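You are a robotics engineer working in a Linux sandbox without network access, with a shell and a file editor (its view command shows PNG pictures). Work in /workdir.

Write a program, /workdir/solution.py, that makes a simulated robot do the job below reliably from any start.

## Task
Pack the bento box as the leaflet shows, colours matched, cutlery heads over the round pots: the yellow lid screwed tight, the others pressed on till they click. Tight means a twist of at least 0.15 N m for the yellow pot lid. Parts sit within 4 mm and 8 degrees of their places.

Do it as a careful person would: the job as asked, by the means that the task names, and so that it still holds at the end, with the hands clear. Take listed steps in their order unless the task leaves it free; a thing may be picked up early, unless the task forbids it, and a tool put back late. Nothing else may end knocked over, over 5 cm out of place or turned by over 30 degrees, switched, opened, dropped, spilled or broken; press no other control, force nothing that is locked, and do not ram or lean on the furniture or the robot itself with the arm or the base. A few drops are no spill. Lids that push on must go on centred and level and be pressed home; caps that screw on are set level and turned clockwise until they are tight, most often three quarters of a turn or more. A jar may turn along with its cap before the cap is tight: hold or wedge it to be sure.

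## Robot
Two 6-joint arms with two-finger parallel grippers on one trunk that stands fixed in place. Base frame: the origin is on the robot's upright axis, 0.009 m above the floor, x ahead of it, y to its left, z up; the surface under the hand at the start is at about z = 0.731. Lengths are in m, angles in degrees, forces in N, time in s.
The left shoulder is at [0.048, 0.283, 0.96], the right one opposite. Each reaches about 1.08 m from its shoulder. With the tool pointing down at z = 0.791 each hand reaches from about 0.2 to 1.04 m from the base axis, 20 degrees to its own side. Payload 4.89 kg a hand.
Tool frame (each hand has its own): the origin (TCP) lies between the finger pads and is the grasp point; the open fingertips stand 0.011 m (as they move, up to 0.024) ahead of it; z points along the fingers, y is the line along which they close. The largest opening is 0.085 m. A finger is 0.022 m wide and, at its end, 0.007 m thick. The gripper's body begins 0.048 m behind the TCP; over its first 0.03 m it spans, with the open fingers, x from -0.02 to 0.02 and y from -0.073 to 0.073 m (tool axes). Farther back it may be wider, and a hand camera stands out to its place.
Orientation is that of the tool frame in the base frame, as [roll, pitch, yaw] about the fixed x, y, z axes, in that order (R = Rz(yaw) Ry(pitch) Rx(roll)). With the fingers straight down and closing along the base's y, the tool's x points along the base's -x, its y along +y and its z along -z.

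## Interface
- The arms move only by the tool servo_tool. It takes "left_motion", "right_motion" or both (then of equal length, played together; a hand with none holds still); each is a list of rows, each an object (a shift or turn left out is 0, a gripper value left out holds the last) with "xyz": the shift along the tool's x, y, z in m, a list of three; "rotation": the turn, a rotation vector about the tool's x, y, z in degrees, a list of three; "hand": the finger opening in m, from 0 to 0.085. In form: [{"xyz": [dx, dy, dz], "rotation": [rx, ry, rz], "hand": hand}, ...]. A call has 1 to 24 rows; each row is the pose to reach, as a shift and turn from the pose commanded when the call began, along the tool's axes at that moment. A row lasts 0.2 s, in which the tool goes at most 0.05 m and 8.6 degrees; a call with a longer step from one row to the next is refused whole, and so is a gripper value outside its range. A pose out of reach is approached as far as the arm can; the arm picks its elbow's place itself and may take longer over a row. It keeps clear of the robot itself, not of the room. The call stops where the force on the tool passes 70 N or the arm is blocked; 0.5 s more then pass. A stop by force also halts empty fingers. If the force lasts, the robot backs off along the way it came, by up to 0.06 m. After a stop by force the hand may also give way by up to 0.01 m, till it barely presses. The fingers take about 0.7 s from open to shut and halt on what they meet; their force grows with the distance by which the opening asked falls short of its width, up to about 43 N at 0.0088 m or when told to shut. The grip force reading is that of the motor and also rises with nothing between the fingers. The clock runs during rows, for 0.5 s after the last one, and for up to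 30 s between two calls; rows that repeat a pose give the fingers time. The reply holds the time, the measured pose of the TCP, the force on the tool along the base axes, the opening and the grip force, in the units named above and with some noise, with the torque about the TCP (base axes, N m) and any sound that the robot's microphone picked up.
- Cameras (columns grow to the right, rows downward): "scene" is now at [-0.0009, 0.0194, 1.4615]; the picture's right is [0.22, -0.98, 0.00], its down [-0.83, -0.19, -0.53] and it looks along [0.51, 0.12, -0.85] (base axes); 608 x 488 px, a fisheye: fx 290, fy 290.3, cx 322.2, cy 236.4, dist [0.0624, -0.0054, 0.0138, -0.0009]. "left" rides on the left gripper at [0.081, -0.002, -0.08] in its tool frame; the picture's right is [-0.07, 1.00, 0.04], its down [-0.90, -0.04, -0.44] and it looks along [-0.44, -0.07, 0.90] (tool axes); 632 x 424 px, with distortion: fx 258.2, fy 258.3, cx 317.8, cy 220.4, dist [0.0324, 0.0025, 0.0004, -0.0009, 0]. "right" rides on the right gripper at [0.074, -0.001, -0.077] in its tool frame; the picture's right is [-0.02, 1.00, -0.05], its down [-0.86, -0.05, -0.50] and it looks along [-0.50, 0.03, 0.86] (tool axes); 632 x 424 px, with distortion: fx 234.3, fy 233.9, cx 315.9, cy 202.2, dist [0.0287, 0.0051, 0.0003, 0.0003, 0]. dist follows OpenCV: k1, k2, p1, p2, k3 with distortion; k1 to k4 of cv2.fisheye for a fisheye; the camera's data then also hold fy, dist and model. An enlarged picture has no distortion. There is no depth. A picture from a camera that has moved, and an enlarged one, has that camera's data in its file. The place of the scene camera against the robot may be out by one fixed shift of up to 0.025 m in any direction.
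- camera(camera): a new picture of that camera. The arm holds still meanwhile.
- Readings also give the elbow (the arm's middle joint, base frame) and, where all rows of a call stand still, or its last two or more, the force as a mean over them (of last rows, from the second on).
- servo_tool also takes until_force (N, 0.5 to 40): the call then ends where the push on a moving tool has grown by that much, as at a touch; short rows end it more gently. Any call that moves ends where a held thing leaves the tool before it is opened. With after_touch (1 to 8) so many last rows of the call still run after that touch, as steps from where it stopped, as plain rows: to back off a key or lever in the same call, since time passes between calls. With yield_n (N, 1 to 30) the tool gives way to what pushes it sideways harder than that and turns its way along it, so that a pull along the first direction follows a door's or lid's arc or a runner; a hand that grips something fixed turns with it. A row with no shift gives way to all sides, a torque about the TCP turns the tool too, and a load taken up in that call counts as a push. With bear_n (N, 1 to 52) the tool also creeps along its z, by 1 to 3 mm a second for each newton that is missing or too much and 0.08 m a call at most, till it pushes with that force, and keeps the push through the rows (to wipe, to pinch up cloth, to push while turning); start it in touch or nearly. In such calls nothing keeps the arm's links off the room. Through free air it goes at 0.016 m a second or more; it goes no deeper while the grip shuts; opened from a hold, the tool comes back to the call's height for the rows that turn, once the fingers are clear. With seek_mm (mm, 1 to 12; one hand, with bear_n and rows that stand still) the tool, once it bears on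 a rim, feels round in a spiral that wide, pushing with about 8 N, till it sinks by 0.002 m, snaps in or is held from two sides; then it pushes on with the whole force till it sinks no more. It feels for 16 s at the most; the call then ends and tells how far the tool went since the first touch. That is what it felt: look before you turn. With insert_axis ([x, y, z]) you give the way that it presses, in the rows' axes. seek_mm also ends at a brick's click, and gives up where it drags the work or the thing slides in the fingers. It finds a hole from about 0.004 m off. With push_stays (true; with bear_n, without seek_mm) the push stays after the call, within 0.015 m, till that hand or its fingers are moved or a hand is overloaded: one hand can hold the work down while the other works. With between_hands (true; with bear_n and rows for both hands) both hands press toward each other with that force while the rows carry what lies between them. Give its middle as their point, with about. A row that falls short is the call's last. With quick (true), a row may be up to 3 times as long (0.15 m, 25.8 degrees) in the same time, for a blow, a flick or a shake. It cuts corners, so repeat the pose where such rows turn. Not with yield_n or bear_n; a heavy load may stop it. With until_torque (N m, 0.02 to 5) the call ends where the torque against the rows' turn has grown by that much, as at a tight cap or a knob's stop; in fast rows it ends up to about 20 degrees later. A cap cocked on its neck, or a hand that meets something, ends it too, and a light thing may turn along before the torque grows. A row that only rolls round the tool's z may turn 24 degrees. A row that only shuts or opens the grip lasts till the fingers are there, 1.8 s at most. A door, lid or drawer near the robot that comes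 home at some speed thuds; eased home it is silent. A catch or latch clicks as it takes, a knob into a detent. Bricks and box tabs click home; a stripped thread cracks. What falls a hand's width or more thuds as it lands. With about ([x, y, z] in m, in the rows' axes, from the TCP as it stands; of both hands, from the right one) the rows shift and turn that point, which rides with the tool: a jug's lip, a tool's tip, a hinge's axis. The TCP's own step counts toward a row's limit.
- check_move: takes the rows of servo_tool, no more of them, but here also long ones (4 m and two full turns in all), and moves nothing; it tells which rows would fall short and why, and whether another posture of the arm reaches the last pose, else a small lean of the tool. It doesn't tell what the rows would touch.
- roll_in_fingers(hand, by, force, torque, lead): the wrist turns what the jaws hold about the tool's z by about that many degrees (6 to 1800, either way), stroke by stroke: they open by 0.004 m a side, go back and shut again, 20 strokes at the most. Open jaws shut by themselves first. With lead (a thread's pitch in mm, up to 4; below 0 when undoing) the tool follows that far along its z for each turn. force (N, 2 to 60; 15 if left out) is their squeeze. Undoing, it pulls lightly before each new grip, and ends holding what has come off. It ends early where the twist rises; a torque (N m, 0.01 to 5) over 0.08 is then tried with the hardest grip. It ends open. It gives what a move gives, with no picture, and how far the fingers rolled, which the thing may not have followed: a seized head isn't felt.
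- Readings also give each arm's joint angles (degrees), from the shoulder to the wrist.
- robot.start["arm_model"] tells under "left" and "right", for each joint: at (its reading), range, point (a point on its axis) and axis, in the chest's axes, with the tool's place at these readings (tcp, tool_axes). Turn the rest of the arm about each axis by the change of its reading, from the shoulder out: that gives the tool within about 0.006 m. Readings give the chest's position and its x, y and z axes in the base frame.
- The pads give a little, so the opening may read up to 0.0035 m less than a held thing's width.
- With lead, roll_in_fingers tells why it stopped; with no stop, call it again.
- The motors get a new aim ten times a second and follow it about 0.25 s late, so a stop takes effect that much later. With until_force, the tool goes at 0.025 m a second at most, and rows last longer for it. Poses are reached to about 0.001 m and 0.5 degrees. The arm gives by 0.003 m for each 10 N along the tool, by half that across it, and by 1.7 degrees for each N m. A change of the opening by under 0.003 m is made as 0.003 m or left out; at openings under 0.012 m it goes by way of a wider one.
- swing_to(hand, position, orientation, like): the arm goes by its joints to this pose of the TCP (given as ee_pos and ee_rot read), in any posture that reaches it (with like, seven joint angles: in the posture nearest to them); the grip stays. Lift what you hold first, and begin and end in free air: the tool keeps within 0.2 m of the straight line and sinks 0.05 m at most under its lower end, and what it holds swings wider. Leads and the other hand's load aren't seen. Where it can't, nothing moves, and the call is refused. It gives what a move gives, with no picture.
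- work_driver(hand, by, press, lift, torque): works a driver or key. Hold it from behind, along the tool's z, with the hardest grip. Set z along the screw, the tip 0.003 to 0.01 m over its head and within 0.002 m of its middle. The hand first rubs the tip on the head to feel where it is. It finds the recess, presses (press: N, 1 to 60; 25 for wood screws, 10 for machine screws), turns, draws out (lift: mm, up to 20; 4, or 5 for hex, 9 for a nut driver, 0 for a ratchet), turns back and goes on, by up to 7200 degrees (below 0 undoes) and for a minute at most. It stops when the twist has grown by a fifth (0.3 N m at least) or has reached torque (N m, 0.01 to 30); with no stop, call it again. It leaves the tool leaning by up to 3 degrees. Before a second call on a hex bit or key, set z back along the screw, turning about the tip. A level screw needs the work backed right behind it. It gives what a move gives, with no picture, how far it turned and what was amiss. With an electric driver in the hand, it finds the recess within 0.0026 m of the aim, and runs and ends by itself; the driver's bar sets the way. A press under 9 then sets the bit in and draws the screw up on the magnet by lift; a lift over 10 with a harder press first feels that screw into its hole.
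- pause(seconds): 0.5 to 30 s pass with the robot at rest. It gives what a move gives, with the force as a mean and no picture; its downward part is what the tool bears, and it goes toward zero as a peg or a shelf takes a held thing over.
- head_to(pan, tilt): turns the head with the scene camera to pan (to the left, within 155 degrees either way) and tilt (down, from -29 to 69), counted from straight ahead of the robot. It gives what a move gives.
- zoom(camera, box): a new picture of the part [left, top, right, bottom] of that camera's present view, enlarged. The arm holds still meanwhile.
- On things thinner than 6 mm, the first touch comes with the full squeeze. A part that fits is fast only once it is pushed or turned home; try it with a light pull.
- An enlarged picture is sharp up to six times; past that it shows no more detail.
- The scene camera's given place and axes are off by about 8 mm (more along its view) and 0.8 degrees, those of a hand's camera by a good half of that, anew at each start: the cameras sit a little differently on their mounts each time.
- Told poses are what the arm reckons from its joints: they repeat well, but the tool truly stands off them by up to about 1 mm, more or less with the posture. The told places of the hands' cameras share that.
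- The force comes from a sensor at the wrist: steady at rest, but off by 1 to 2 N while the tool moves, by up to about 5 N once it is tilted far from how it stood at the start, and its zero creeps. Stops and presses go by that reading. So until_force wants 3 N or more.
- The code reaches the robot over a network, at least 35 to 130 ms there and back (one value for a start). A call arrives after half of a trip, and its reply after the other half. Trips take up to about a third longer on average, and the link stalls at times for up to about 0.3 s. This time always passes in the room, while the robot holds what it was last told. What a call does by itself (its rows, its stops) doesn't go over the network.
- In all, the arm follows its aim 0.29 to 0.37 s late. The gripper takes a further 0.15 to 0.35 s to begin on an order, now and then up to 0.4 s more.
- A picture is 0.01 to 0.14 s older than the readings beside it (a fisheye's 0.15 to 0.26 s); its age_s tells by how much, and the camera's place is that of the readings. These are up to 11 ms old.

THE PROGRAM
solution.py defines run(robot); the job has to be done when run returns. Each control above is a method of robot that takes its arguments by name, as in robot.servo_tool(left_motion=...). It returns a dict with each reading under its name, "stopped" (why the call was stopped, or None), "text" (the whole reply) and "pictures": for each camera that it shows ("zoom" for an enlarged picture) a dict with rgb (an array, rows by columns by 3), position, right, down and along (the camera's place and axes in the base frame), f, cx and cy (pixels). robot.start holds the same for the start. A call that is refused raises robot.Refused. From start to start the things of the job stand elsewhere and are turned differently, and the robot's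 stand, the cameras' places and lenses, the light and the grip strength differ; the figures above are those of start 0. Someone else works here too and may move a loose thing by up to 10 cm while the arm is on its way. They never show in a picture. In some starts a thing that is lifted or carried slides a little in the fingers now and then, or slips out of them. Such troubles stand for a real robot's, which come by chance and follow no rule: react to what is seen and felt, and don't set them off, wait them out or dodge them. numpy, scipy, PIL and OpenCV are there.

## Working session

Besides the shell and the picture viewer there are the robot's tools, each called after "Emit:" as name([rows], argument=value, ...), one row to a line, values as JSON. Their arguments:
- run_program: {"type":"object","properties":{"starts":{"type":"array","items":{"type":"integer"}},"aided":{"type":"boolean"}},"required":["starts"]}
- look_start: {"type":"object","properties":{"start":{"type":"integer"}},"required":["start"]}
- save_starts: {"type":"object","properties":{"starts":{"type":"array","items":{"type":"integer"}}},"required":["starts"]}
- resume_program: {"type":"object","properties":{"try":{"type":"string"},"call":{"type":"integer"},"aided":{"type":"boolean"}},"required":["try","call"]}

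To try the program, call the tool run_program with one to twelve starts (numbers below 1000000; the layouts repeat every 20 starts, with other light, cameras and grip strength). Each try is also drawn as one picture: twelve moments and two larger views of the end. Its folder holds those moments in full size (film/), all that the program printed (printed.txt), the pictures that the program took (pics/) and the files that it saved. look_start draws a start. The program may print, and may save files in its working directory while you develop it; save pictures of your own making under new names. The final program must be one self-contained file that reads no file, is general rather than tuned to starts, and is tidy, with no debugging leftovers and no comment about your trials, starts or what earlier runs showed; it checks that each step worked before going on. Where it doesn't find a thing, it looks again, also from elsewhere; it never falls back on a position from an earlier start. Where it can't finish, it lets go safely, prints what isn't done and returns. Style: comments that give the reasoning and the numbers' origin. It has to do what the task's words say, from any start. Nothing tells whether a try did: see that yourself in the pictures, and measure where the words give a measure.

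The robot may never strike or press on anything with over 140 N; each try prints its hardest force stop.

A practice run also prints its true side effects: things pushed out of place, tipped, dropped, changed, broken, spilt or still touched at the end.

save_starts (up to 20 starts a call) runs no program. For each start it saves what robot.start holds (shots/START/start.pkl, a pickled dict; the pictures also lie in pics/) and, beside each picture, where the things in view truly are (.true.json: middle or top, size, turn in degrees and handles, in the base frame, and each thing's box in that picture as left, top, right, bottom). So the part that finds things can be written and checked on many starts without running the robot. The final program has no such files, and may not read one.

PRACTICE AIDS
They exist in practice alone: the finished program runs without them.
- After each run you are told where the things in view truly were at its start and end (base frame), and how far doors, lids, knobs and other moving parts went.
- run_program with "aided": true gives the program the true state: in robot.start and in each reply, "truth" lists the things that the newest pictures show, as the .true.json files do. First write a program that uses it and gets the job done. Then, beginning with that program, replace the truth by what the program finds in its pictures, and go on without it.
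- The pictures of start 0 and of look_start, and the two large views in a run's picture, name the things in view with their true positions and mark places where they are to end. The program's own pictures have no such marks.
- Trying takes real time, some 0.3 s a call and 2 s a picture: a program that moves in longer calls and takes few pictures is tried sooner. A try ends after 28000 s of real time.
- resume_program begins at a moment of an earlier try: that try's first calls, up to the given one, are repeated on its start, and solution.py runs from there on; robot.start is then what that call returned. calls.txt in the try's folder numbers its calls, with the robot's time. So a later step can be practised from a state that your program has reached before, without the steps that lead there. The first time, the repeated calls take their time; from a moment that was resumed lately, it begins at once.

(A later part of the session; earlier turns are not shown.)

```bash
cd /workdir && cat src/a_shapes.py
```

```text
"""Pack the bento box in the leaflet's order.

All parts share one scale factor, so each is described once, in nominal millimetres.  The hand
cameras are calibrated on the box, which also gives that factor and the table's height.  A part
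is found by its colours, and its outline is then fitted to the picture's edges.  The fits leave
about 0.7 mm of play, so the held part and its place are both measured again, by the same camera,
just before it goes in.  Every step is checked by depth, sound or picture.
"""
import re
from itertools import product

import cv2
import numpy as np
from scipy.ndimage import gaussian_filter1d
from scipy.optimize import least_squares
from scipy.spatial.transform import Rotation

MM = 0.001
UP = np.array([0.0, 0.0, 1.0])


class Setback(Exception):
    """A step did not work out; it may be tried again."""


# ------------------------------------------------------------------------------------ poses

def pose_of(position=(0, 0, 0), yaw=0.0):
    """A level frame as a 4 x 4 matrix."""
    return twist(position, (0, 0, np.radians(yaw)))


def twist(shift, turn):
    pose = np.eye(4)
    pose[:3, :3] = cv2.Rodrigues(np.array(turn, float))[0]
    pose[:3, 3] = shift
    return pose


def raised(pose, height):
    return pose_of((0, 0, height)) @ pose


def apply(pose, points):
    return np.asarray(points) @ pose[:3, :3].T + pose[:3, 3]


def unit(vectors):
    return vectors / (np.linalg.norm(vectors, axis=-1, keepdims=True) + 1e-12)


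def wrap(angle, period=360.0):
    return (angle + period / 2) % period - period / 2


def yaw_of(pose):
    """Heading of a frame, taken from its y axis so that it also serves a downward tool."""
    return np.degrees(np.arctan2(-pose[0, 1], pose[1, 1]))


def tilt_of(pose):
    return np.degrees(np.arccos(np.clip(pose[2, 2], -1, 1)))


def turn_between(a, b):
    """Rotation vector from frame a to frame b, in a's axes and degrees."""
    return Rotation.from_matrix(a[:3, :3].T @ b[:3, :3]).as_rotvec(degrees=True)


def apart(a, b):
    """Level distance between two frames."""
    return np.linalg.norm(a[:2, 3] - b[:2, 3])


inverse = np.linalg.inv


# ---------------------------------------------------------------------------------- colours

def contrast(a, b):
    """Ratio of two channels; the offset keeps the grain of dark pixels down."""
    return (a - b) / (a + b + 0.06)


def tealness(r, g, b):
    return (g - r - abs(g - b)) / (g + r + 0.06)


def capped(value, knee):
    """Flatten a cue above the knee, so that a sheen on the part does not pass for its outline."""
    return np.minimum(value, knee + 0.1 * (value - knee))


def whiteness(r, g, b):
    low, high = np.minimum(np.minimum(r, g), b), np.maximum(np.maximum(r, g), b)
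    return low / (high + 0.06) + 0.3 * np.log(low + 0.06)


# An outline is where its cue falls, going outward.  Only the fall counts, so a camera's colour
# cast does not matter, and as the cues are ratios, shadows hardly do.
CUES = {
    'teal': lambda r, g, b: capped(tealness(r, g, b), 0.15),
    'dot': lambda r, g, b: -tealness(r, g, b),
    'blue': lambda r, g, b: capped(2 * contrast(b, g), 0.3),
    'green': lambda r, g, b: capped(contrast(g, np.maximum(r, b)), 0.25),
    'red': lambda r, g, b: capped(contrast(r, g), 0.45),
    'yellow': lambda r, g, b: contrast(np.minimum(r, g), b) + 0.2 * np.log(r + 0.06),
    'warm': lambda r, g, b: contrast(r, b) + contrast(r, g),
    'white': whiteness,
    'print': lambda r, g, b: -np.log(r + g + b + 0.2),
}

# Generous windows that tell the parts apart: middle hue and its half width (degrees), lowest and
# highest saturation, lowest and highest value.
COLOURS = {
    'teal': (176, 22, 0.22, 1, 0.06, 1),
    'blue': (212, 18, 0.18, 1, 0.2, 1),
    'green': (116, 24, 0.35, 1, 0.15, 1),
    'red': (2, 16, 0.45, 1, 0.2, 1),
    'yellow': (49, 13, 0.45, 1, 0.5, 1),
    'orange': (26, 13, 0.5, 1, 0.5, 1),
    'brown': (28, 13, 0.42, 1, 0.12, 0.7),
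    'white': (0, 180, 0, 0.3, 0.4, 1),
    'lettuce': (92, 28, 0.25, 1, 0.15, 1),
    'mince': (24, 26, 0.15, 1, 0.04, 0.6),
    'salsa': (12, 30, 0.35, 1, 0.2, 1),
    'dressing': (40, 15, 0.3, 1, 0.4, 1),
}


def has_colour(hsv, name):
    hue, spread, s_low, s_high, v_low, v_high = COLOURS[name]
    h, s, v = hsv[..., 0], hsv[..., 1], hsv[..., 2]
    return ((abs(wrap(h - hue)) <= spread) & (s >= s_low) & (s <= s_high)
            & (v >= v_low) & (v <= v_high))


# ----------------------------------------------------------------------------------- shapes
# Nominal millimetres, measured in calibrated pictures of the parts.  A part's origin is the
# middle of its underside, x runs along its length and z up.

def rounded(a, b, radius, centre=(0, 0), spacing=4.0):
    """Points and outward normals round a rectangle of half sizes a, b with rounded corners."""
    points, normals = [], []
    corners = np.array([(1, 1), (-1, 1), (-1, -1), (1, -1)]) * (a - radius, b - radius)
    for k, corner in enumerate(corners):
        for t in fractions(radius * np.pi / 2, min(spacing, 3.0)):
            normals.append((np.cos((k + t) * np.pi / 2), np.sin((k + t) * np.pi / 2)))
            points.append(corner + radius * np.array(normals[-1]))
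        side = corners[(k + 1) % 4] - corner
        for t in fractions(np.linalg.norm(side), spacing):
            normals.append((np.cos((k + 1) * np.pi / 2), np.sin((k + 1) * np.pi / 2)))
            points.append(corner + t * side + radius * np.array(normals[-1]))
    return np.array(points) + centre, np.array(normals)


def fractions(length, spacing):
    """Even sample places along a stretch; short ones get six so that a part's ends count."""
    count = max(6, round(length / spacing)) if length > 3.5 else 0
    return (np.arange(count) + 0.5) / max(count, 1)


def oval(a, b, centre, span=180):
    angles = np.radians(np.linspace(-span, span, 33)[1:])
    circle = np.c_[np.cos(angles), np.sin(angles)]
    return circle * (a, b) + centre, unit(circle * (b, a))


def polyline(corners, centre=(0, 0)):
    """Points and outward normals along corners that run anticlockwise."""
    corners = np.array(corners, float) + centre
    pairs = [(p + t * (q - p), unit(q - p)[::-1] * (1, -1))
             for p, q in zip(corners, corners[1:]) for t in fractions(np.linalg.norm(q - p), 5.0)]
    return tuple(np.array(column) for column in zip(*pairs))


def hollow(outline):
    return outline[0], -outline[1]


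def edge_rows(cue, points, face_a, face_b, out, fillet):
    """Edge samples: place, normals of the two faces that meet there, way out, fillet, cue."""
    count = len(points)
    vectors = [np.broadcast_to(v, (count, 3)) for v in (points, face_a, face_b, out)]
    return np.c_[np.hstack(vectors), np.full(count, fillet), np.full(count, list(CUES).index(cue))]


def rim(cue, outline, z, facing=1, fillet=0.0):
    """The edge between an upright wall and a top (facing 1) or an underside (-1)."""
    points, normals = (np.c_[v, np.zeros(len(v))] for v in outline)
    out = normals + facing * UP
    return edge_rows(cue, points + z * UP - fillet * out, normals, facing * UP, out, fillet)


def slab(cue, outline, bottom, top, fillet=0.0):
    return np.vstack([rim(cue, outline, top, 1, fillet), rim(cue, outline, bottom, -1, fillet)])


def marking(cue, outline, z):
    """A flat outline: a knife edge, which is seen from anywhere above."""
    points, normals = (np.c_[v, np.zeros(len(v))] for v in outline)
    return edge_rows(cue, points + z * UP, 0.01 * normals + UP, 0.01 * normals - UP, normals, 0)


def uprights(cue, a, b, bottom, top, fillet):
    """The four upright edges of a block."""
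    heights = np.outer(bottom + (top - bottom) * fractions(top - bottom, 4.0), UP)
    return np.vstack([edge_rows(cue, heights + (i * (a - fillet), j * (b - fillet), 0),
                                (i, 0, 0), (0, j, 0), (i, j, 0), fillet)
                      for i in (-1, 1) for j in (-1, 1)])


def patch(colour, xs, ys, z):
    """Places that have to show a colour."""
    return colour, np.array([(x, y, z) for x in xs for y in ys], float)


class Shape:
    """half: half length and half width; symmetry: the turn that changes nothing (0: any)."""

    def __init__(self, half, corner, height, symmetry, edges, patches):
        self.half, self.height, self.symmetry = np.array(half, float), height, symmetry
        self.corner, self.patches = corner, patches
        self.footprint = np.vstack([rounded(*half, corner)[0], np.array(
            [(1, 1), (-1, 1), (-1, -1), (1, -1)]) * (self.half - 0.3 * corner)])
        self.hull = np.vstack([np.c_[self.footprint, np.full(len(self.footprint), z)]
                               for z in (0, height)])
        self.rows = rows = np.vstack(edges)
        self.points, self.face_a, self.face_b, self.out = np.split(rows[:, :12], 4, axis=1)
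        self.fillet, self.cue = rows[:, 12], rows[:, 13].astype(int)
        self.along = unit(np.cross(self.face_a, self.face_b))

    def without_foot(self):
        """The shape as it shows in the box, where seats and guides hide its lower edge."""
        return Shape(self.half, self.corner, self.height, self.symmetry,
                     [self.rows[self.out[:, 2] >= 0]], self.patches)

    def outline(self, eye, every=slice(None)):
        """Edge places, their outward directions, and which of them are contours from the eye."""
        view = unit(np.asarray(eye)[..., None, :] - self.points[every])
        a, b = (view * self.face_a[every]).sum(-1), (view * self.face_b[every]).sum(-1)
        across = np.cross(self.along[every], view)
        end_on = (across ** 2).sum(-1) < 0.2 ** 2
        across = unit(across * (across * self.out[every]).sum(-1, keepdims=True))
        return self.points[every] + self.fillet[every, None] * across, across, (a * b < 0) & ~end_on


BOX_HALF, BOX_HEIGHT, FLOOR = (113.5, 86.5), 70.5, 4.0
SEATS = {'green': (-59, 43), 'brown': (-59, -43), 'red': (59, 43), 'yellow': (59, -43)}
LANES = {'fork': 14, 'spoon': -14}      # across the rest, with the heads toward +x
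REST_TOP = 7.3
TINES = [(25, -6), (38, -11), (48, -11), (75, -10.3), (75, -8.3), (48, -7.2), (48, -5.0),
         (75, -4.1), (75, -2.1), (48, -1.1)]
FORK_HEAD = TINES + [(x, -y) for x, y in TINES[::-1]]


def box_shape(with_dots):
    edges = [slab('teal', rounded(*BOX_HALF, 14.5), 0, BOX_HEIGHT)]
    if with_dots:
        edges += [marking('dot', oval(11, 11, seat), FLOOR + 0.3) for seat in SEATS.values()]
    return Shape(BOX_HALF, 14.5, BOX_HEIGHT, 360 if with_dots else 180, edges,
                 [patch('teal', (-105, 105), (-78, -40, 40, 78), BOX_HEIGHT - 3)])


def container_shape(food, a, b, corner):
    """A white cup with walls 2 mm thick that narrows by 1.5 mm a side toward its foot."""
    edges = [rim('white', rounded(a, b, corner), 38),
             rim('white', hollow(rounded(a - 2, b - 2, corner - 2)), 38),
             rim('white', rounded(a - 1.5, b - 1.5, corner - 1.5), 0, -1)]
    return Shape((a, b), corner, 38, 0 if a == b else 180, edges,
                 [patch(food, np.linspace(-a / 2, a / 2, 5), (-b / 3, 0, b / 3), 34)])


def lid_shape(colour, cue, a, b, corner):
    return Shape((a, b), corner, 11, 0 if a == b else 180,
                 [rim(cue, rounded(a, b, corner), 11, 1, 0.5),
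                  rim(cue, rounded(a, b, corner), 0, -1)],
                 [patch(colour, np.linspace(-a, a, 5) * 0.6, (-0.6 * b, 0, 0.6 * b), 11)])


def cutlery_shape(head, head_z):
    return Shape((75, 12.5), 2, 9, 360,
                 [slab('warm', polyline([(23, 6), (-74.7, 6), (-74.7, -6), (23, -6)]), 0, 9, 2),
                  marking('warm', head, head_z)],
                 [patch('orange', range(-65, 20, 12), (0,), 7),
                  patch('orange', (40, 45), (-6, 0, 6), head_z)])


def ice_pack_shape():
    """A rounded block with a pair of ribs on each side: the dividers' inner slots."""
    ribs = np.array([(x, side * y) for x in (-5.7, 5.7) for side in (-1, 1) for y in (8.5, 9.5, 10.5)])
    return Shape((81.5, 7.1), 2.5, 44, 180,
                 [slab('blue', rounded(81.5, 7.1, 2.5), 0, 44, 2.5),
                  uprights('blue', 81.5, 7.1, 3, 41, 2.5),
                  rim('blue', (ribs, np.sign(ribs) * (1, 0)), 42)],
                 [patch('blue', range(-70, 71, 20), (0,), 42)])


def divider_shape():
    sides = [polyline([(47, 2), (-47, 2)]), polyline([(-47, -2), (47, -2)])]
    ends = np.array([(i * 50.5, y) for i in (-1, 1) for y in np.linspace(-0.8, 0.8, 4)])
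    return Shape((50.5, 2), 0.5, 44, 180,
                 [rim('white', side, 44, 1, 0.5) for side in sides]
                 + [slab('white', (ends, np.sign(ends) * (1, 0)), 0, 44, 4),
                    uprights('white', 50.5, 2, 4, 40, 0.5)],
                 [patch('white', range(-40, 41, 20), (0,), z) for z in (42, 34)])


EMPTY_BOX, BOX = box_shape(True), box_shape(False)
SHAPES = {
    'ice pack': ice_pack_shape(),
    'divider': divider_shape(),
    'lettuce tub': container_shape('lettuce', 37.6, 23.9, 12),
    'mince tub': container_shape('mince', 37.6, 23.9, 12),
    'salsa pot': container_shape('salsa', 22.7, 22.7, 22.7),
    'dressing pot': container_shape('dressing', 18.8, 18.8, 18.8),
    'green lid': lid_shape('green', 'green', 41.5, 27.5, 15.6),
    'brown lid': lid_shape('brown', 'warm', 41.5, 27.5, 15.6),
    'red lid': lid_shape('red', 'red', 26.5, 26.5, 26.5),
    'yellow lid': lid_shape('yellow', 'yellow', 22.5, 22.5, 22.5),
    'cutlery rest': Shape((108, 27), 1.5, 14, 360,
                          [slab('white', rounded(108, 27, 1.5), 0, REST_TOP, 1.5),
                           marking('print', oval(24, 12.5, (51, LANES['spoon'])), REST_TOP),
                           marking('print', polyline(FORK_HEAD, (0, LANES['fork'])), REST_TOP)]
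                          + [marking('print', polyline(side, (0, y)), REST_TOP)
                             for y in LANES.values()
                             for side in ([(0, 6), (-55, 6)], [(-55, -6), (0, -6)])],
                          [patch('white', (-98, -88, 88, 98), (-17, 0, 17), REST_TOP)]),
    'spoon': cutlery_shape(oval(24, 12.5, (51, 0), 145), 6.7),
    'fork': cutlery_shape(polyline(FORK_HEAD), 2.5),
    'box lid': Shape((117.5, 90.5), 18.3, 11, 180,
                     [slab('teal', rounded(117.4, 90.4, 18.4), 0, 10),
                      rim('white', rounded(50, 8, 2), 34.3, 1, 2.5)],
                     [patch('teal', (-95, -70, 70, 95), (-70, 0, 70), 10),
                      patch('white', range(-40, 41, 20), (0,), 34)]),
}
```

```bash
cd /workdir && cat src/b_vision.py src/c_hands.py
```

```text
# ---------------------------------------------------------------------------------- pictures

def tip_reach(opening):
    """How far the fingertips stand ahead of the TCP: they swing on links 57.5 mm long, from
    11 mm when open to 24 mm when shut."""
    return np.sqrt(0.0575 ** 2 - (opening / 2 - 0.0055) ** 2) - 0.033


def gripper_blocks(opening):
    """The gripper as blocks (x, y and z ranges in the tool frame): pads, their backs, the
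    knuckles 38 mm above the tips, the links, the palm and the camera."""
    inner, tip = opening / 2, tip_reach(opening)
    finger = [((-0.011, 0.011), (inner, inner + 0.007), (tip - 0.038, tip)),
              ((-0.008, 0.008), (inner, inner + 0.014), (tip - 0.038, tip - 0.006)),
              ((-0.015, 0.015), (inner, inner + 0.036), (tip - 0.06, tip - 0.038)),
              ((-0.02, 0.02), (min(inner, 0.01), 0.073), (-0.08, tip - 0.06))]
    mirrored = [(x, (-y[1], -y[0]), z) for x, y, z in finger]
    return finger + mirrored + [((-0.02, 0.02), (-0.04, 0.04), (-0.08, -0.048)),
                                ((-0.06, 0.105), (-0.04, 0.04), (-0.12, -0.072))]


def sample(image, pixels):
    flat = np.ascontiguousarray(pixels, np.float32).reshape(-1, pixels.shape[-2], 2)
    parts = [cv2.remap(image, flat[k:k + 30000], None, cv2.INTER_LINEAR)
             for k in range(0, len(flat), 30000)]      # remap takes under 2 ** 15 rows
    return np.concatenate(parts).reshape(pixels.shape[:-1] + image.shape[2:])


class Picture:
    """An enlarged, and so undistorted, picture.  camera.error corrects the told camera pose."""

    def __init__(self, data, camera):
        self.rgb = data['rgb'].astype(np.float32) / 255
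        self.smooth = cv2.GaussianBlur(self.rgb, (0, 0), 1.0)
        self.f, self.centre = data['f'], np.array([data['cx'], data['cy']])
        self.told, self.camera = told_pose(data), camera
        self.clear = np.zeros(self.rgb.shape[:2], np.uint8)
        self.clear[3:-3, 3:-3] = 1

    @property
    def pose(self):
        return self.told @ self.camera.error

    def pixels(self, points):
        """Where points given in the camera's frame are seen."""
        return self.f * points[..., :2] / np.maximum(points[..., 2:], 0.004) + self.centre

    def project(self, points):
        return self.pixels(apply(inverse(self.pose), points))

    def shows(self, pixels):
        return sample(self.clear, pixels) > 0

    def hide(self, points):
        """Leave out of all fits what lies behind the hull of these points."""
        hull = cv2.convexHull(np.clip(self.project(points), -20000, 20000).astype(np.int32))
        cv2.fillConvexPoly(self.clear, hull, 0)

    def coloured(self, pixels, colour):
        rgb = sample(self.smooth, pixels)
        hsv = cv2.cvtColor(rgb.reshape(-1, 1, 3), cv2.COLOR_RGB2HSV).reshape(rgb.shape)
        return has_colour(hsv, colour)


def told_pose(data):
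    pose = pose_of(data['position'])
    pose[:3, :3] = Rotation.from_matrix(
        np.c_[data['right'], data['down'], data['along']]).as_matrix()
    return pose


def cue_values(rgb, cues):
    """Each edge sample's own cue; the samples run along the first axis."""
    values = np.zeros(rgb.shape[:-1], np.float32)
    for index, cue in enumerate(CUES.values()):
        if (cues == index).any():
            values[cues == index] = cue(*np.moveaxis(rgb[cues == index], -1, 0))
    return values


# ------------------------------------------------------------------------------- edge fitting

def find_edges(picture, pixels, normals, cues, reach):
    """Along each normal, the offset in pixels of the edge where the cue falls, or NaN."""
    steps = np.arange(-np.ceil(reach) - 3, np.ceil(reach) + 3.1, 0.5)
    line = pixels[:, None] + steps[:, None] * normals[:, None]
    aside = (normals[:, ::-1] * (1.2, -1.2))[:, None]
    profile = sum(sample(picture.rgb, line + k * aside) for k in (-1, 0, 1)) / 3
    profile = gaussian_filter1d(profile, 1.0, axis=1)
    value, clear = cue_values(profile, cues), picture.shows(line)
    fall = ((value[:, :-6] - value[:, 6:]) * (clear[:, :-6] & clear[:, 6:]))[:, 3:-3]
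    best = (np.sqrt(np.maximum(fall, 0)) * (1 - 0.4 * abs(steps[6:-6]) / reach)).argmax(1)
    rows = np.arange(len(pixels))
    # The cue is not linear in the colours, so the edge's exact place is the middle of the
    # colour change itself.
    change = np.diff(profile[rows[:, None], best[:, None] + np.arange(1, 12)], axis=1)
    weight = np.maximum((change * change.sum(1, keepdims=True)).sum(2), 0) ** 2 + 1e-20
    offset = steps[best + 6] + (weight * np.arange(-2.25, 2.5, 0.5)).sum(1) / weight.sum(1)
    return np.where(fall[rows, best] > 0.05, offset, np.nan)


class Matches:
    """A shape's contour points paired with the edges found near them in one picture."""

    def __init__(self, shape, picture, to_camera, reach):
        points, across, contour = shape.outline(inverse(to_camera)[:3, 3])
        pixels = picture.pixels(apply(to_camera, points))
        seen = contour & picture.shows(pixels)
        self.picture, self.expected = picture, int(seen.sum())
        self.index = np.flatnonzero(seen)
        points, pixels = points[seen], pixels[seen]
        along = picture.pixels(apply(to_camera, points + shape.along[seen])) - pixels
        outward = picture.pixels(apply(to_camera, points + across[seen])) - pixels
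        normals = unit(along[:, ::-1] * (1, -1))
        per_mm = (normals * outward).sum(1)
        normals, per_mm = normals * np.sign(per_mm)[:, None], abs(per_mm)
        offset = np.zeros(0)
        if self.expected:
            offset = find_edges(picture, pixels, normals, shape.cue[seen],
                                max(2.0, reach * np.median(per_mm)))
        found = np.isfinite(offset)
        self.index, self.points = self.index[found], points[found]
        self.normals, self.per_mm = normals[found], per_mm[found]
        self.edges = pixels[found] + offset[found, None] * self.normals

    def misses(self, to_camera):
        """Distances to the edges in mm (a pixel counts as 0.6 mm at the most)."""
        pixels = self.picture.pixels(apply(to_camera, self.points))
        return ((pixels - self.edges) * self.normals).sum(1) / np.maximum(self.per_mm, 1.7)


def fit_edges(shape, pictures, to_camera, spread, reach):
    """Fit the numbers x in to_camera(x, picture), each known beforehand to within its spread.

    The search narrows from reach (mm) down to 1 mm.  Returns x and the support: the share of the
    contour in view that then lies on an edge.
    """
    # The last unknown is a swelling of the whole outline, as blur and bloom cause it.
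    spread = np.append(spread, 0.15)
    x = np.zeros(len(spread))

    def misses(x):
        *numbers, swelling = x * spread
        return swelling + np.concatenate([m.misses(to_camera(np.array(numbers), m.picture))
                                          for m in matches])

    for width in [reach] + [w for w in (8.0, 5.0, 3.0, 1.8) if w < reach] + [1.0, 1.0]:
        matches = [Matches(shape, p, to_camera((x * spread)[:-1], p), width) for p in pictures]
        for _ in range(5):
            miss = misses(x)
            if len(miss) < 8:
                return (x * spread)[:-1], 0.0
            slope = np.array([misses(x + 1e-3 * e) - miss for e in np.eye(len(x))]).T / 1e-3
            weight = 1 / (1 + (miss / (0.35 * width)) ** 2) ** 2
            # Neighbouring edge points err alike: a picture counts as 40 points good to 0.15 mm.
            weight *= min(1, 40 * len(pictures) / len(miss)) / (0.15 * width) ** 2
            x -= np.linalg.solve((slope.T * weight) @ slope + np.eye(len(x)),
                                 (slope.T * weight) @ miss + x)
    return (x * spread)[:-1], (abs(misses(x)) < 0.45).sum() / sum(m.expected for m in matches)


def sized(pose, scale):
    """The map from a shape's nominal millimetres to metres."""
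    return pose @ np.diag([scale * MM] * 3 + [1])


def fit_pose(shape, scale, pictures, pose, shift, turn, reach=5.0, pivot=None):
    """Refine a pose that is known to within shift (mm) and turn (degrees) in a pivot's axes."""
    pivot = pose if pivot is None else pivot
    from_pivot = inverse(pivot) @ pose
    views = {picture: inverse(picture.pose) @ pivot for picture in pictures}
    model = sized(from_pivot, scale)
    x, support = fit_edges(shape, pictures, lambda x, p: views[p] @ twist(x[:3], x[3:]) @ model,
                           np.r_[np.multiply(shift, MM), np.radians(turn)], reach)
    return pivot @ twist(x[:3], x[3:]) @ from_pivot, support


def fit_standing(shape, scale, pictures, pose, reach=5.0, rise=0.3):
    """Refine the pose of a thing that stands level at a known height."""
    return fit_pose(shape, scale, pictures, pose, (8, 8, rise),
                    (0, 0, 8 if shape.symmetry else 0), reach)


def colour_match(shape, scale, picture, pose):
    """The share of the shape's worst patch that shows its colour."""
    shares = []
    for colour, points in shape.patches:
        pixels = picture.project(apply(sized(pose, scale), points))
        seen = picture.shows(pixels)
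        shares.append((picture.coloured(pixels, colour) & seen).sum()
                      / max(seen.sum(), 0.5 * len(points)))
    return min(shares)


def contour_match(shape, scale, picture, poses, gap, samples):
    """For each pose, how clearly the cue falls from gap mm inside the contour to gap outside."""
    every = np.linspace(0, len(shape.points) - 1, samples).astype(int)
    to_camera = inverse(picture.pose) @ sized(poses, scale)
    points, across, contour = shape.outline(inverse(to_camera)[:, :3, 3], every)
    values, seen = [], contour
    for shift in (-min(gap, 0.6 * shape.half[1]), gap):
        pixels = picture.pixels((points + shift * across) @ to_camera[:, :3, :3].transpose(0, 2, 1)
                                + to_camera[:, None, :3, 3])
        seen = seen & picture.shows(pixels)
        values.append(cue_values(sample(picture.smooth, pixels).swapaxes(0, 1), shape.cue[every]).T)
    fall = np.clip((values[0] - values[1]) / 0.25, 0, 1) * seen
    return fall.sum(1) / np.maximum(seen.sum(1), 0.7 * contour.sum(1) + 1)


def coloured_poses(shape, scale, picture, region, z, step):
    """Those of a grid of standing poses at which most of each patch shows its colour."""
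    pad = int(np.linalg.norm(shape.half) * scale / step) + 1
    grid = np.meshgrid(*(np.arange(low - pad * step * MM, high + pad * step * MM, step * MM)
                         for low, high in region), indexing='ij')
    places = np.dstack([*grid, np.full(grid[0].shape, z)])
    maps = []
    for colour, points in shape.patches:
        pixels = picture.project(places + points[0, 2] * scale * MM * UP)
        seen = picture.shows(pixels)
        maps.append(np.array([picture.coloured(pixels, colour) & seen, seen], np.uint8))
    places = places[pad:-pad, pad:-pad]
    rows, columns = places.shape[:2]
    turns = max(1, round(np.radians(shape.symmetry) * shape.half[0] / (1.3 * step)))
    poses = []
    for turn in (pose_of(yaw=k * shape.symmetry / turns) for k in range(turns)):
        chosen = np.ones((rows, columns), bool)
        for (_, points), marks in zip(shape.patches, maps):
            cells = np.rint(apply(turn, points)[:, :2] * scale / step).astype(int) + pad
            hits, views = sum(marks[:, i:i + rows, j:j + columns] for i, j in cells)
            chosen &= (hits > 0.7 * views) & (views > 0.45 * len(cells))
        poses.append(np.tile(turn, (chosen.sum(), 1, 1)))
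        poses[-1][:, :3, 3] = places[chosen]
    return np.concatenate(poses)


def search(shape, scale, picture, region, z, step=4.0, rise=0.3, count=4):
    """Where a shape stands at height z within region (x and y ranges), as (quality, pose), best
    first.  A grid of poses is thinned by colour, then by contour, and the best are fitted."""
    poses = coloured_poses(shape, scale, picture, region, z, step)
    if not len(poses):
        return []
    for samples in (18, 70):
        scores = np.concatenate([
            contour_match(shape, scale, picture, poses[k:k + 2000], 0.7 * step, samples)
            for k in range(0, len(poses), 2000)])
        best = np.argsort(-scores)[:2000]
        poses, scores = poses[best], scores[best]
    found = []
    while len(found) < count and scores.max() > 0.15:
        guess = poses[scores.argmax()]
        near = np.linalg.norm(poses[:, :2, 3] - guess[:2, 3], axis=1) < 4 * step * MM
        if shape.symmetry == 360:
            near &= poses[:, :2, 0] @ guess[:2, 0] > 0
        scores[near] = 0
        pose, support = fit_standing(shape, scale, [picture], guess, 1.3 * step, rise)
        found.append((support * colour_match(shape, scale, picture, pose), pose))
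    return sorted(found, key=lambda entry: -entry[0])


# --------------------------------------------------------------------------- cameras and hands

DOWNWARD = np.diag([-1.0, 1.0, -1.0, 1.0])     # the tool at yaw 0: its camera on the robot's side
WRIST_RANGE = 168.0     # the last joint turns 175 degrees either way
CREEP = 2 * MM          # per row: at 10 mm/s a touch stops the arm before the force builds up
LANDING = np.array([0.8 * MM] * 3 + [0.45] * 3)    # it moves in steps of 1 mm and 0.5 degrees
TOUCH = 4.0             # N; the reading is off by up to 2 N while the tool moves


def tool_pose(position, yaw):
    return pose_of(position, yaw) @ DOWNWARD


class Camera:
    def __init__(self, robot, name):
        self.robot, self.name = robot, name
        self.lens = robot.start['pictures'][name]
        self.error = np.eye(4)

    def enlarge(self, told, points):
        """A picture of the part of the view that holds the points; with None, of all of it."""
        lens = self.lens
        size = np.array(lens['rgb'].shape[1::-1])
        low, high = np.zeros(2), size
        if points is not None:
            rays = apply(inverse(told @ self.error), points)
            rays = np.clip(rays / np.maximum(rays[:, 2:], 0.01), (-2, -2, 1), (2, 2, 1))
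            matrix = np.array([[lens['f'], 0, lens['cx']],
                               [0, lens.get('fy', lens['f']), lens['cy']], [0, 0, 1]], float)
            model = cv2.fisheye if lens.get('model') == 'fisheye' else cv2
            pixels = model.projectPoints(rays[None], np.zeros(3), np.zeros(3), matrix,
                                         np.array(lens.get('dist', [0] * 4), float))[0]
            low = np.clip(pixels.reshape(-1, 2).min(0), 0, size - 60)
            high = np.clip(pixels.reshape(-1, 2).max(0), low + 60, size)
        reply = self.robot.zoom(camera=self.name, box=[int(v) for v in (*low, *high)])
        return Picture(reply['pictures']['zoom'], self)


class Hand:
    """One arm.  pose is the measured pose of its tool, aim the commanded one."""

    def __init__(self, robot, side):
        self.robot, self.side, self.sign = robot, side, 1 if side == 'left' else -1
        self.camera = Camera(robot, side)
        self.shoulder = np.array(robot.start['arm_model'][side]['point'][0][:2])
        self.clicks, self.holding, self.aim = 0, None, np.eye(4)
        self.read(robot.start)
        self.aim = self.pose
        self.mount = inverse(self.pose) @ told_pose(self.camera.lens)

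    def read(self, reply):
        self.pose = pose_of(reply[f'{self.side}_ee_pos'])
        self.pose[:3, :3] = Rotation.from_euler('xyz', reply[f'{self.side}_ee_rot'],
                                                degrees=True).as_matrix()
        self.force = np.array(reply[f'{self.side}_wrist_force'])
        self.torque = np.array(reply[f'{self.side}_wrist_torque'])
        self.opening = reply[f'{self.side}_gripper_width']
        self.stopped = reply['stopped']
        self.clicks += bool(re.search('heard:.*(click|snap)', reply['text']))
        # The arm lands anywhere within LANDING of its aim.  Chasing that would double the error,
        # so only a larger miss is taken in full as a change of the aim.
        miss = np.r_[apply(inverse(self.aim), self.position), turn_between(self.aim, self.pose)]
        miss *= np.where(abs(miss) > LANDING, 1, 0.2)
        self.aim = self.aim @ twist(miss[:3], np.radians(miss[3:]))

    @property
    def position(self):
        return self.pose[:3, 3]

    def heading(self, position):
        """The yaw at which the wrist joint is in its middle; the hand hangs 0.134 m inward of
        the arm's plane."""
        x, y = position[:2] - self.shoulder
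        return np.degrees(np.arctan2(y, x) + self.sign * np.arcsin(min(1, 0.134 / np.hypot(x, y))))

    def wrist(self, pose):
        return wrap(yaw_of(pose) - self.heading(pose[:3, 3]))

    def reaches(self, position):
        """With the tool down the arm spans 0.25 to 0.92 m from its shoulder's upright axis."""
        return 0.255 < np.linalg.norm(position[:2] - self.shoulder) < 0.88

    def send(self, rows, **options):
        self.read(self.robot.servo_tool(**{f'{self.side}_motion': rows}, **options))
        if self.holding and 'left the tool' in (self.stopped or ''):
            raise Setback(f'the {self.holding} slipped in the fingers')

    def follow(self, poses, opening=None, **options):
        """Play poses as rows.  Returns whether the arm got through without a stop."""
        for first in range(0, len(poses), 24):
            rows = [{'xyz': apply(inverse(self.aim), pose[:3, 3]).tolist(),
                     'rotation': turn_between(self.aim, pose).tolist()}
                    for pose in poses[first:first + 24]]
            self.aim = poses[first + len(rows) - 1]
            if opening is not None:
                rows[0]['hand'] = float(np.clip(opening, 0, 0.085))
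            self.send(rows, **options)
            if self.stopped:
                return False
        return True

    def line(self, start, end, step):
        """Poses from start to end, turning the way that the wrist joint allows."""
        yaws = [self.heading(pose[:3, 3]) + self.wrist(pose) for pose in (start, end)]
        leans = [turn_between(tool_pose((0, 0, 0), yaw), pose)
                 for yaw, pose in zip(yaws, (start, end))]
        turn = abs(yaws[1] - yaws[0]) + np.linalg.norm(leans[1] - leans[0])
        shift = end[:3, 3] - start[:3, 3]
        # 7 degrees a row keep the 24 rows of a call under half a turn.
        count = int(np.ceil(max(1, np.linalg.norm(shift) / step, turn / 7)))
        return [tool_pose(start[:3, 3] + t * shift, yaws[0] + t * (yaws[1] - yaws[0]))
                @ twist((0, 0, 0), np.radians(leans[0] + t * (leans[1] - leans[0])))
                for t in np.arange(1, count + 1) / count]

    def move(self, *waypoints, step=0.035, opening=None):
        """Through free air; the last pose is repeated so that the arm is at rest afterwards."""
        poses = [pose for start, end in zip((self.aim, *waypoints), waypoints)
                 for pose in self.line(start, end, step)]
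        while not self.follow(poses + poses[-1:], opening):
            # A thing that both fingertips merely leant on also counts as held, and as lost.
            if 'left the tool' not in self.stopped:
                raise Setback(f'the {self.side} hand was stopped on its way')
            poses = poses[np.argmin([np.linalg.norm(pose - self.aim) for pose in poses]):]

    def feel(self, goal, force=TOUCH, step=CREEP):
        """Creep toward the goal.  Returns whether something was met."""
        return not self.follow(self.line(self.aim, goal, step), until_force=force)

    def rise(self, by, step=0.015):
        self.move(raised(self.aim, by), step=step)

    def travel(self, goal, height, opening=None):
        """Up to the height, across, and down to the goal."""
        over = [raised(pose, max(0, height - pose[2, 3])) for pose in (self.aim, goal)]
        self.move(*over, goal, opening=opening)

    def fingers(self, opening):
        self.send([{'hand': float(np.clip(opening, 0, 0.085))}] * 2)

    def bear(self, force, rows=8, **options):
        self.send([{'xyz': [0, 0, 0]}] * rows, bear_n=force, **options)

    def screw(self, angle, force, torque):
        """Turn clockwise while bearing down.  Returns whether the twist grew by the torque."""
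        self.bear(force, 4)
        self.send([{'rotation': [0, 0, turn]} for turn in range(6, angle + 1, 6)],
                  bear_n=force, until_torque=torque)
        return 'torque' in (self.stopped or '')

    def relax(self):
        """Take the load off the arm, which gives by 0.3 mm a newton along the tool and by half
        that across it."""
        load = self.pose[:3, :3].T @ self.force
        if np.linalg.norm(load) > 3:
            self.send([{'xyz': (load * (0.15, 0.15, 0.3) * MM * t).tolist()} for t in (0.5, 1, 1)])

    def lift_off(self):
        self.relax()
        self.rise(0.015)

    def look(self, points=None, margin=0.3 * MM, cover=None):
        """A picture with the fingers masked, and cover, the hull of what they hold.  margin allows
        for the camera's unknown place."""
        picture = self.camera.enlarge(self.pose @ self.mount, points)
        for block in gripper_blocks(self.opening)[:-1]:
            x, y, z = np.add(block, (-margin, margin))
            picture.hide(apply(self.pose, [(i, j, k) for i in x for j in y for k in z]))
        if cover is not None:
            picture.hide(apply(self.pose, cover))
        return picture
```

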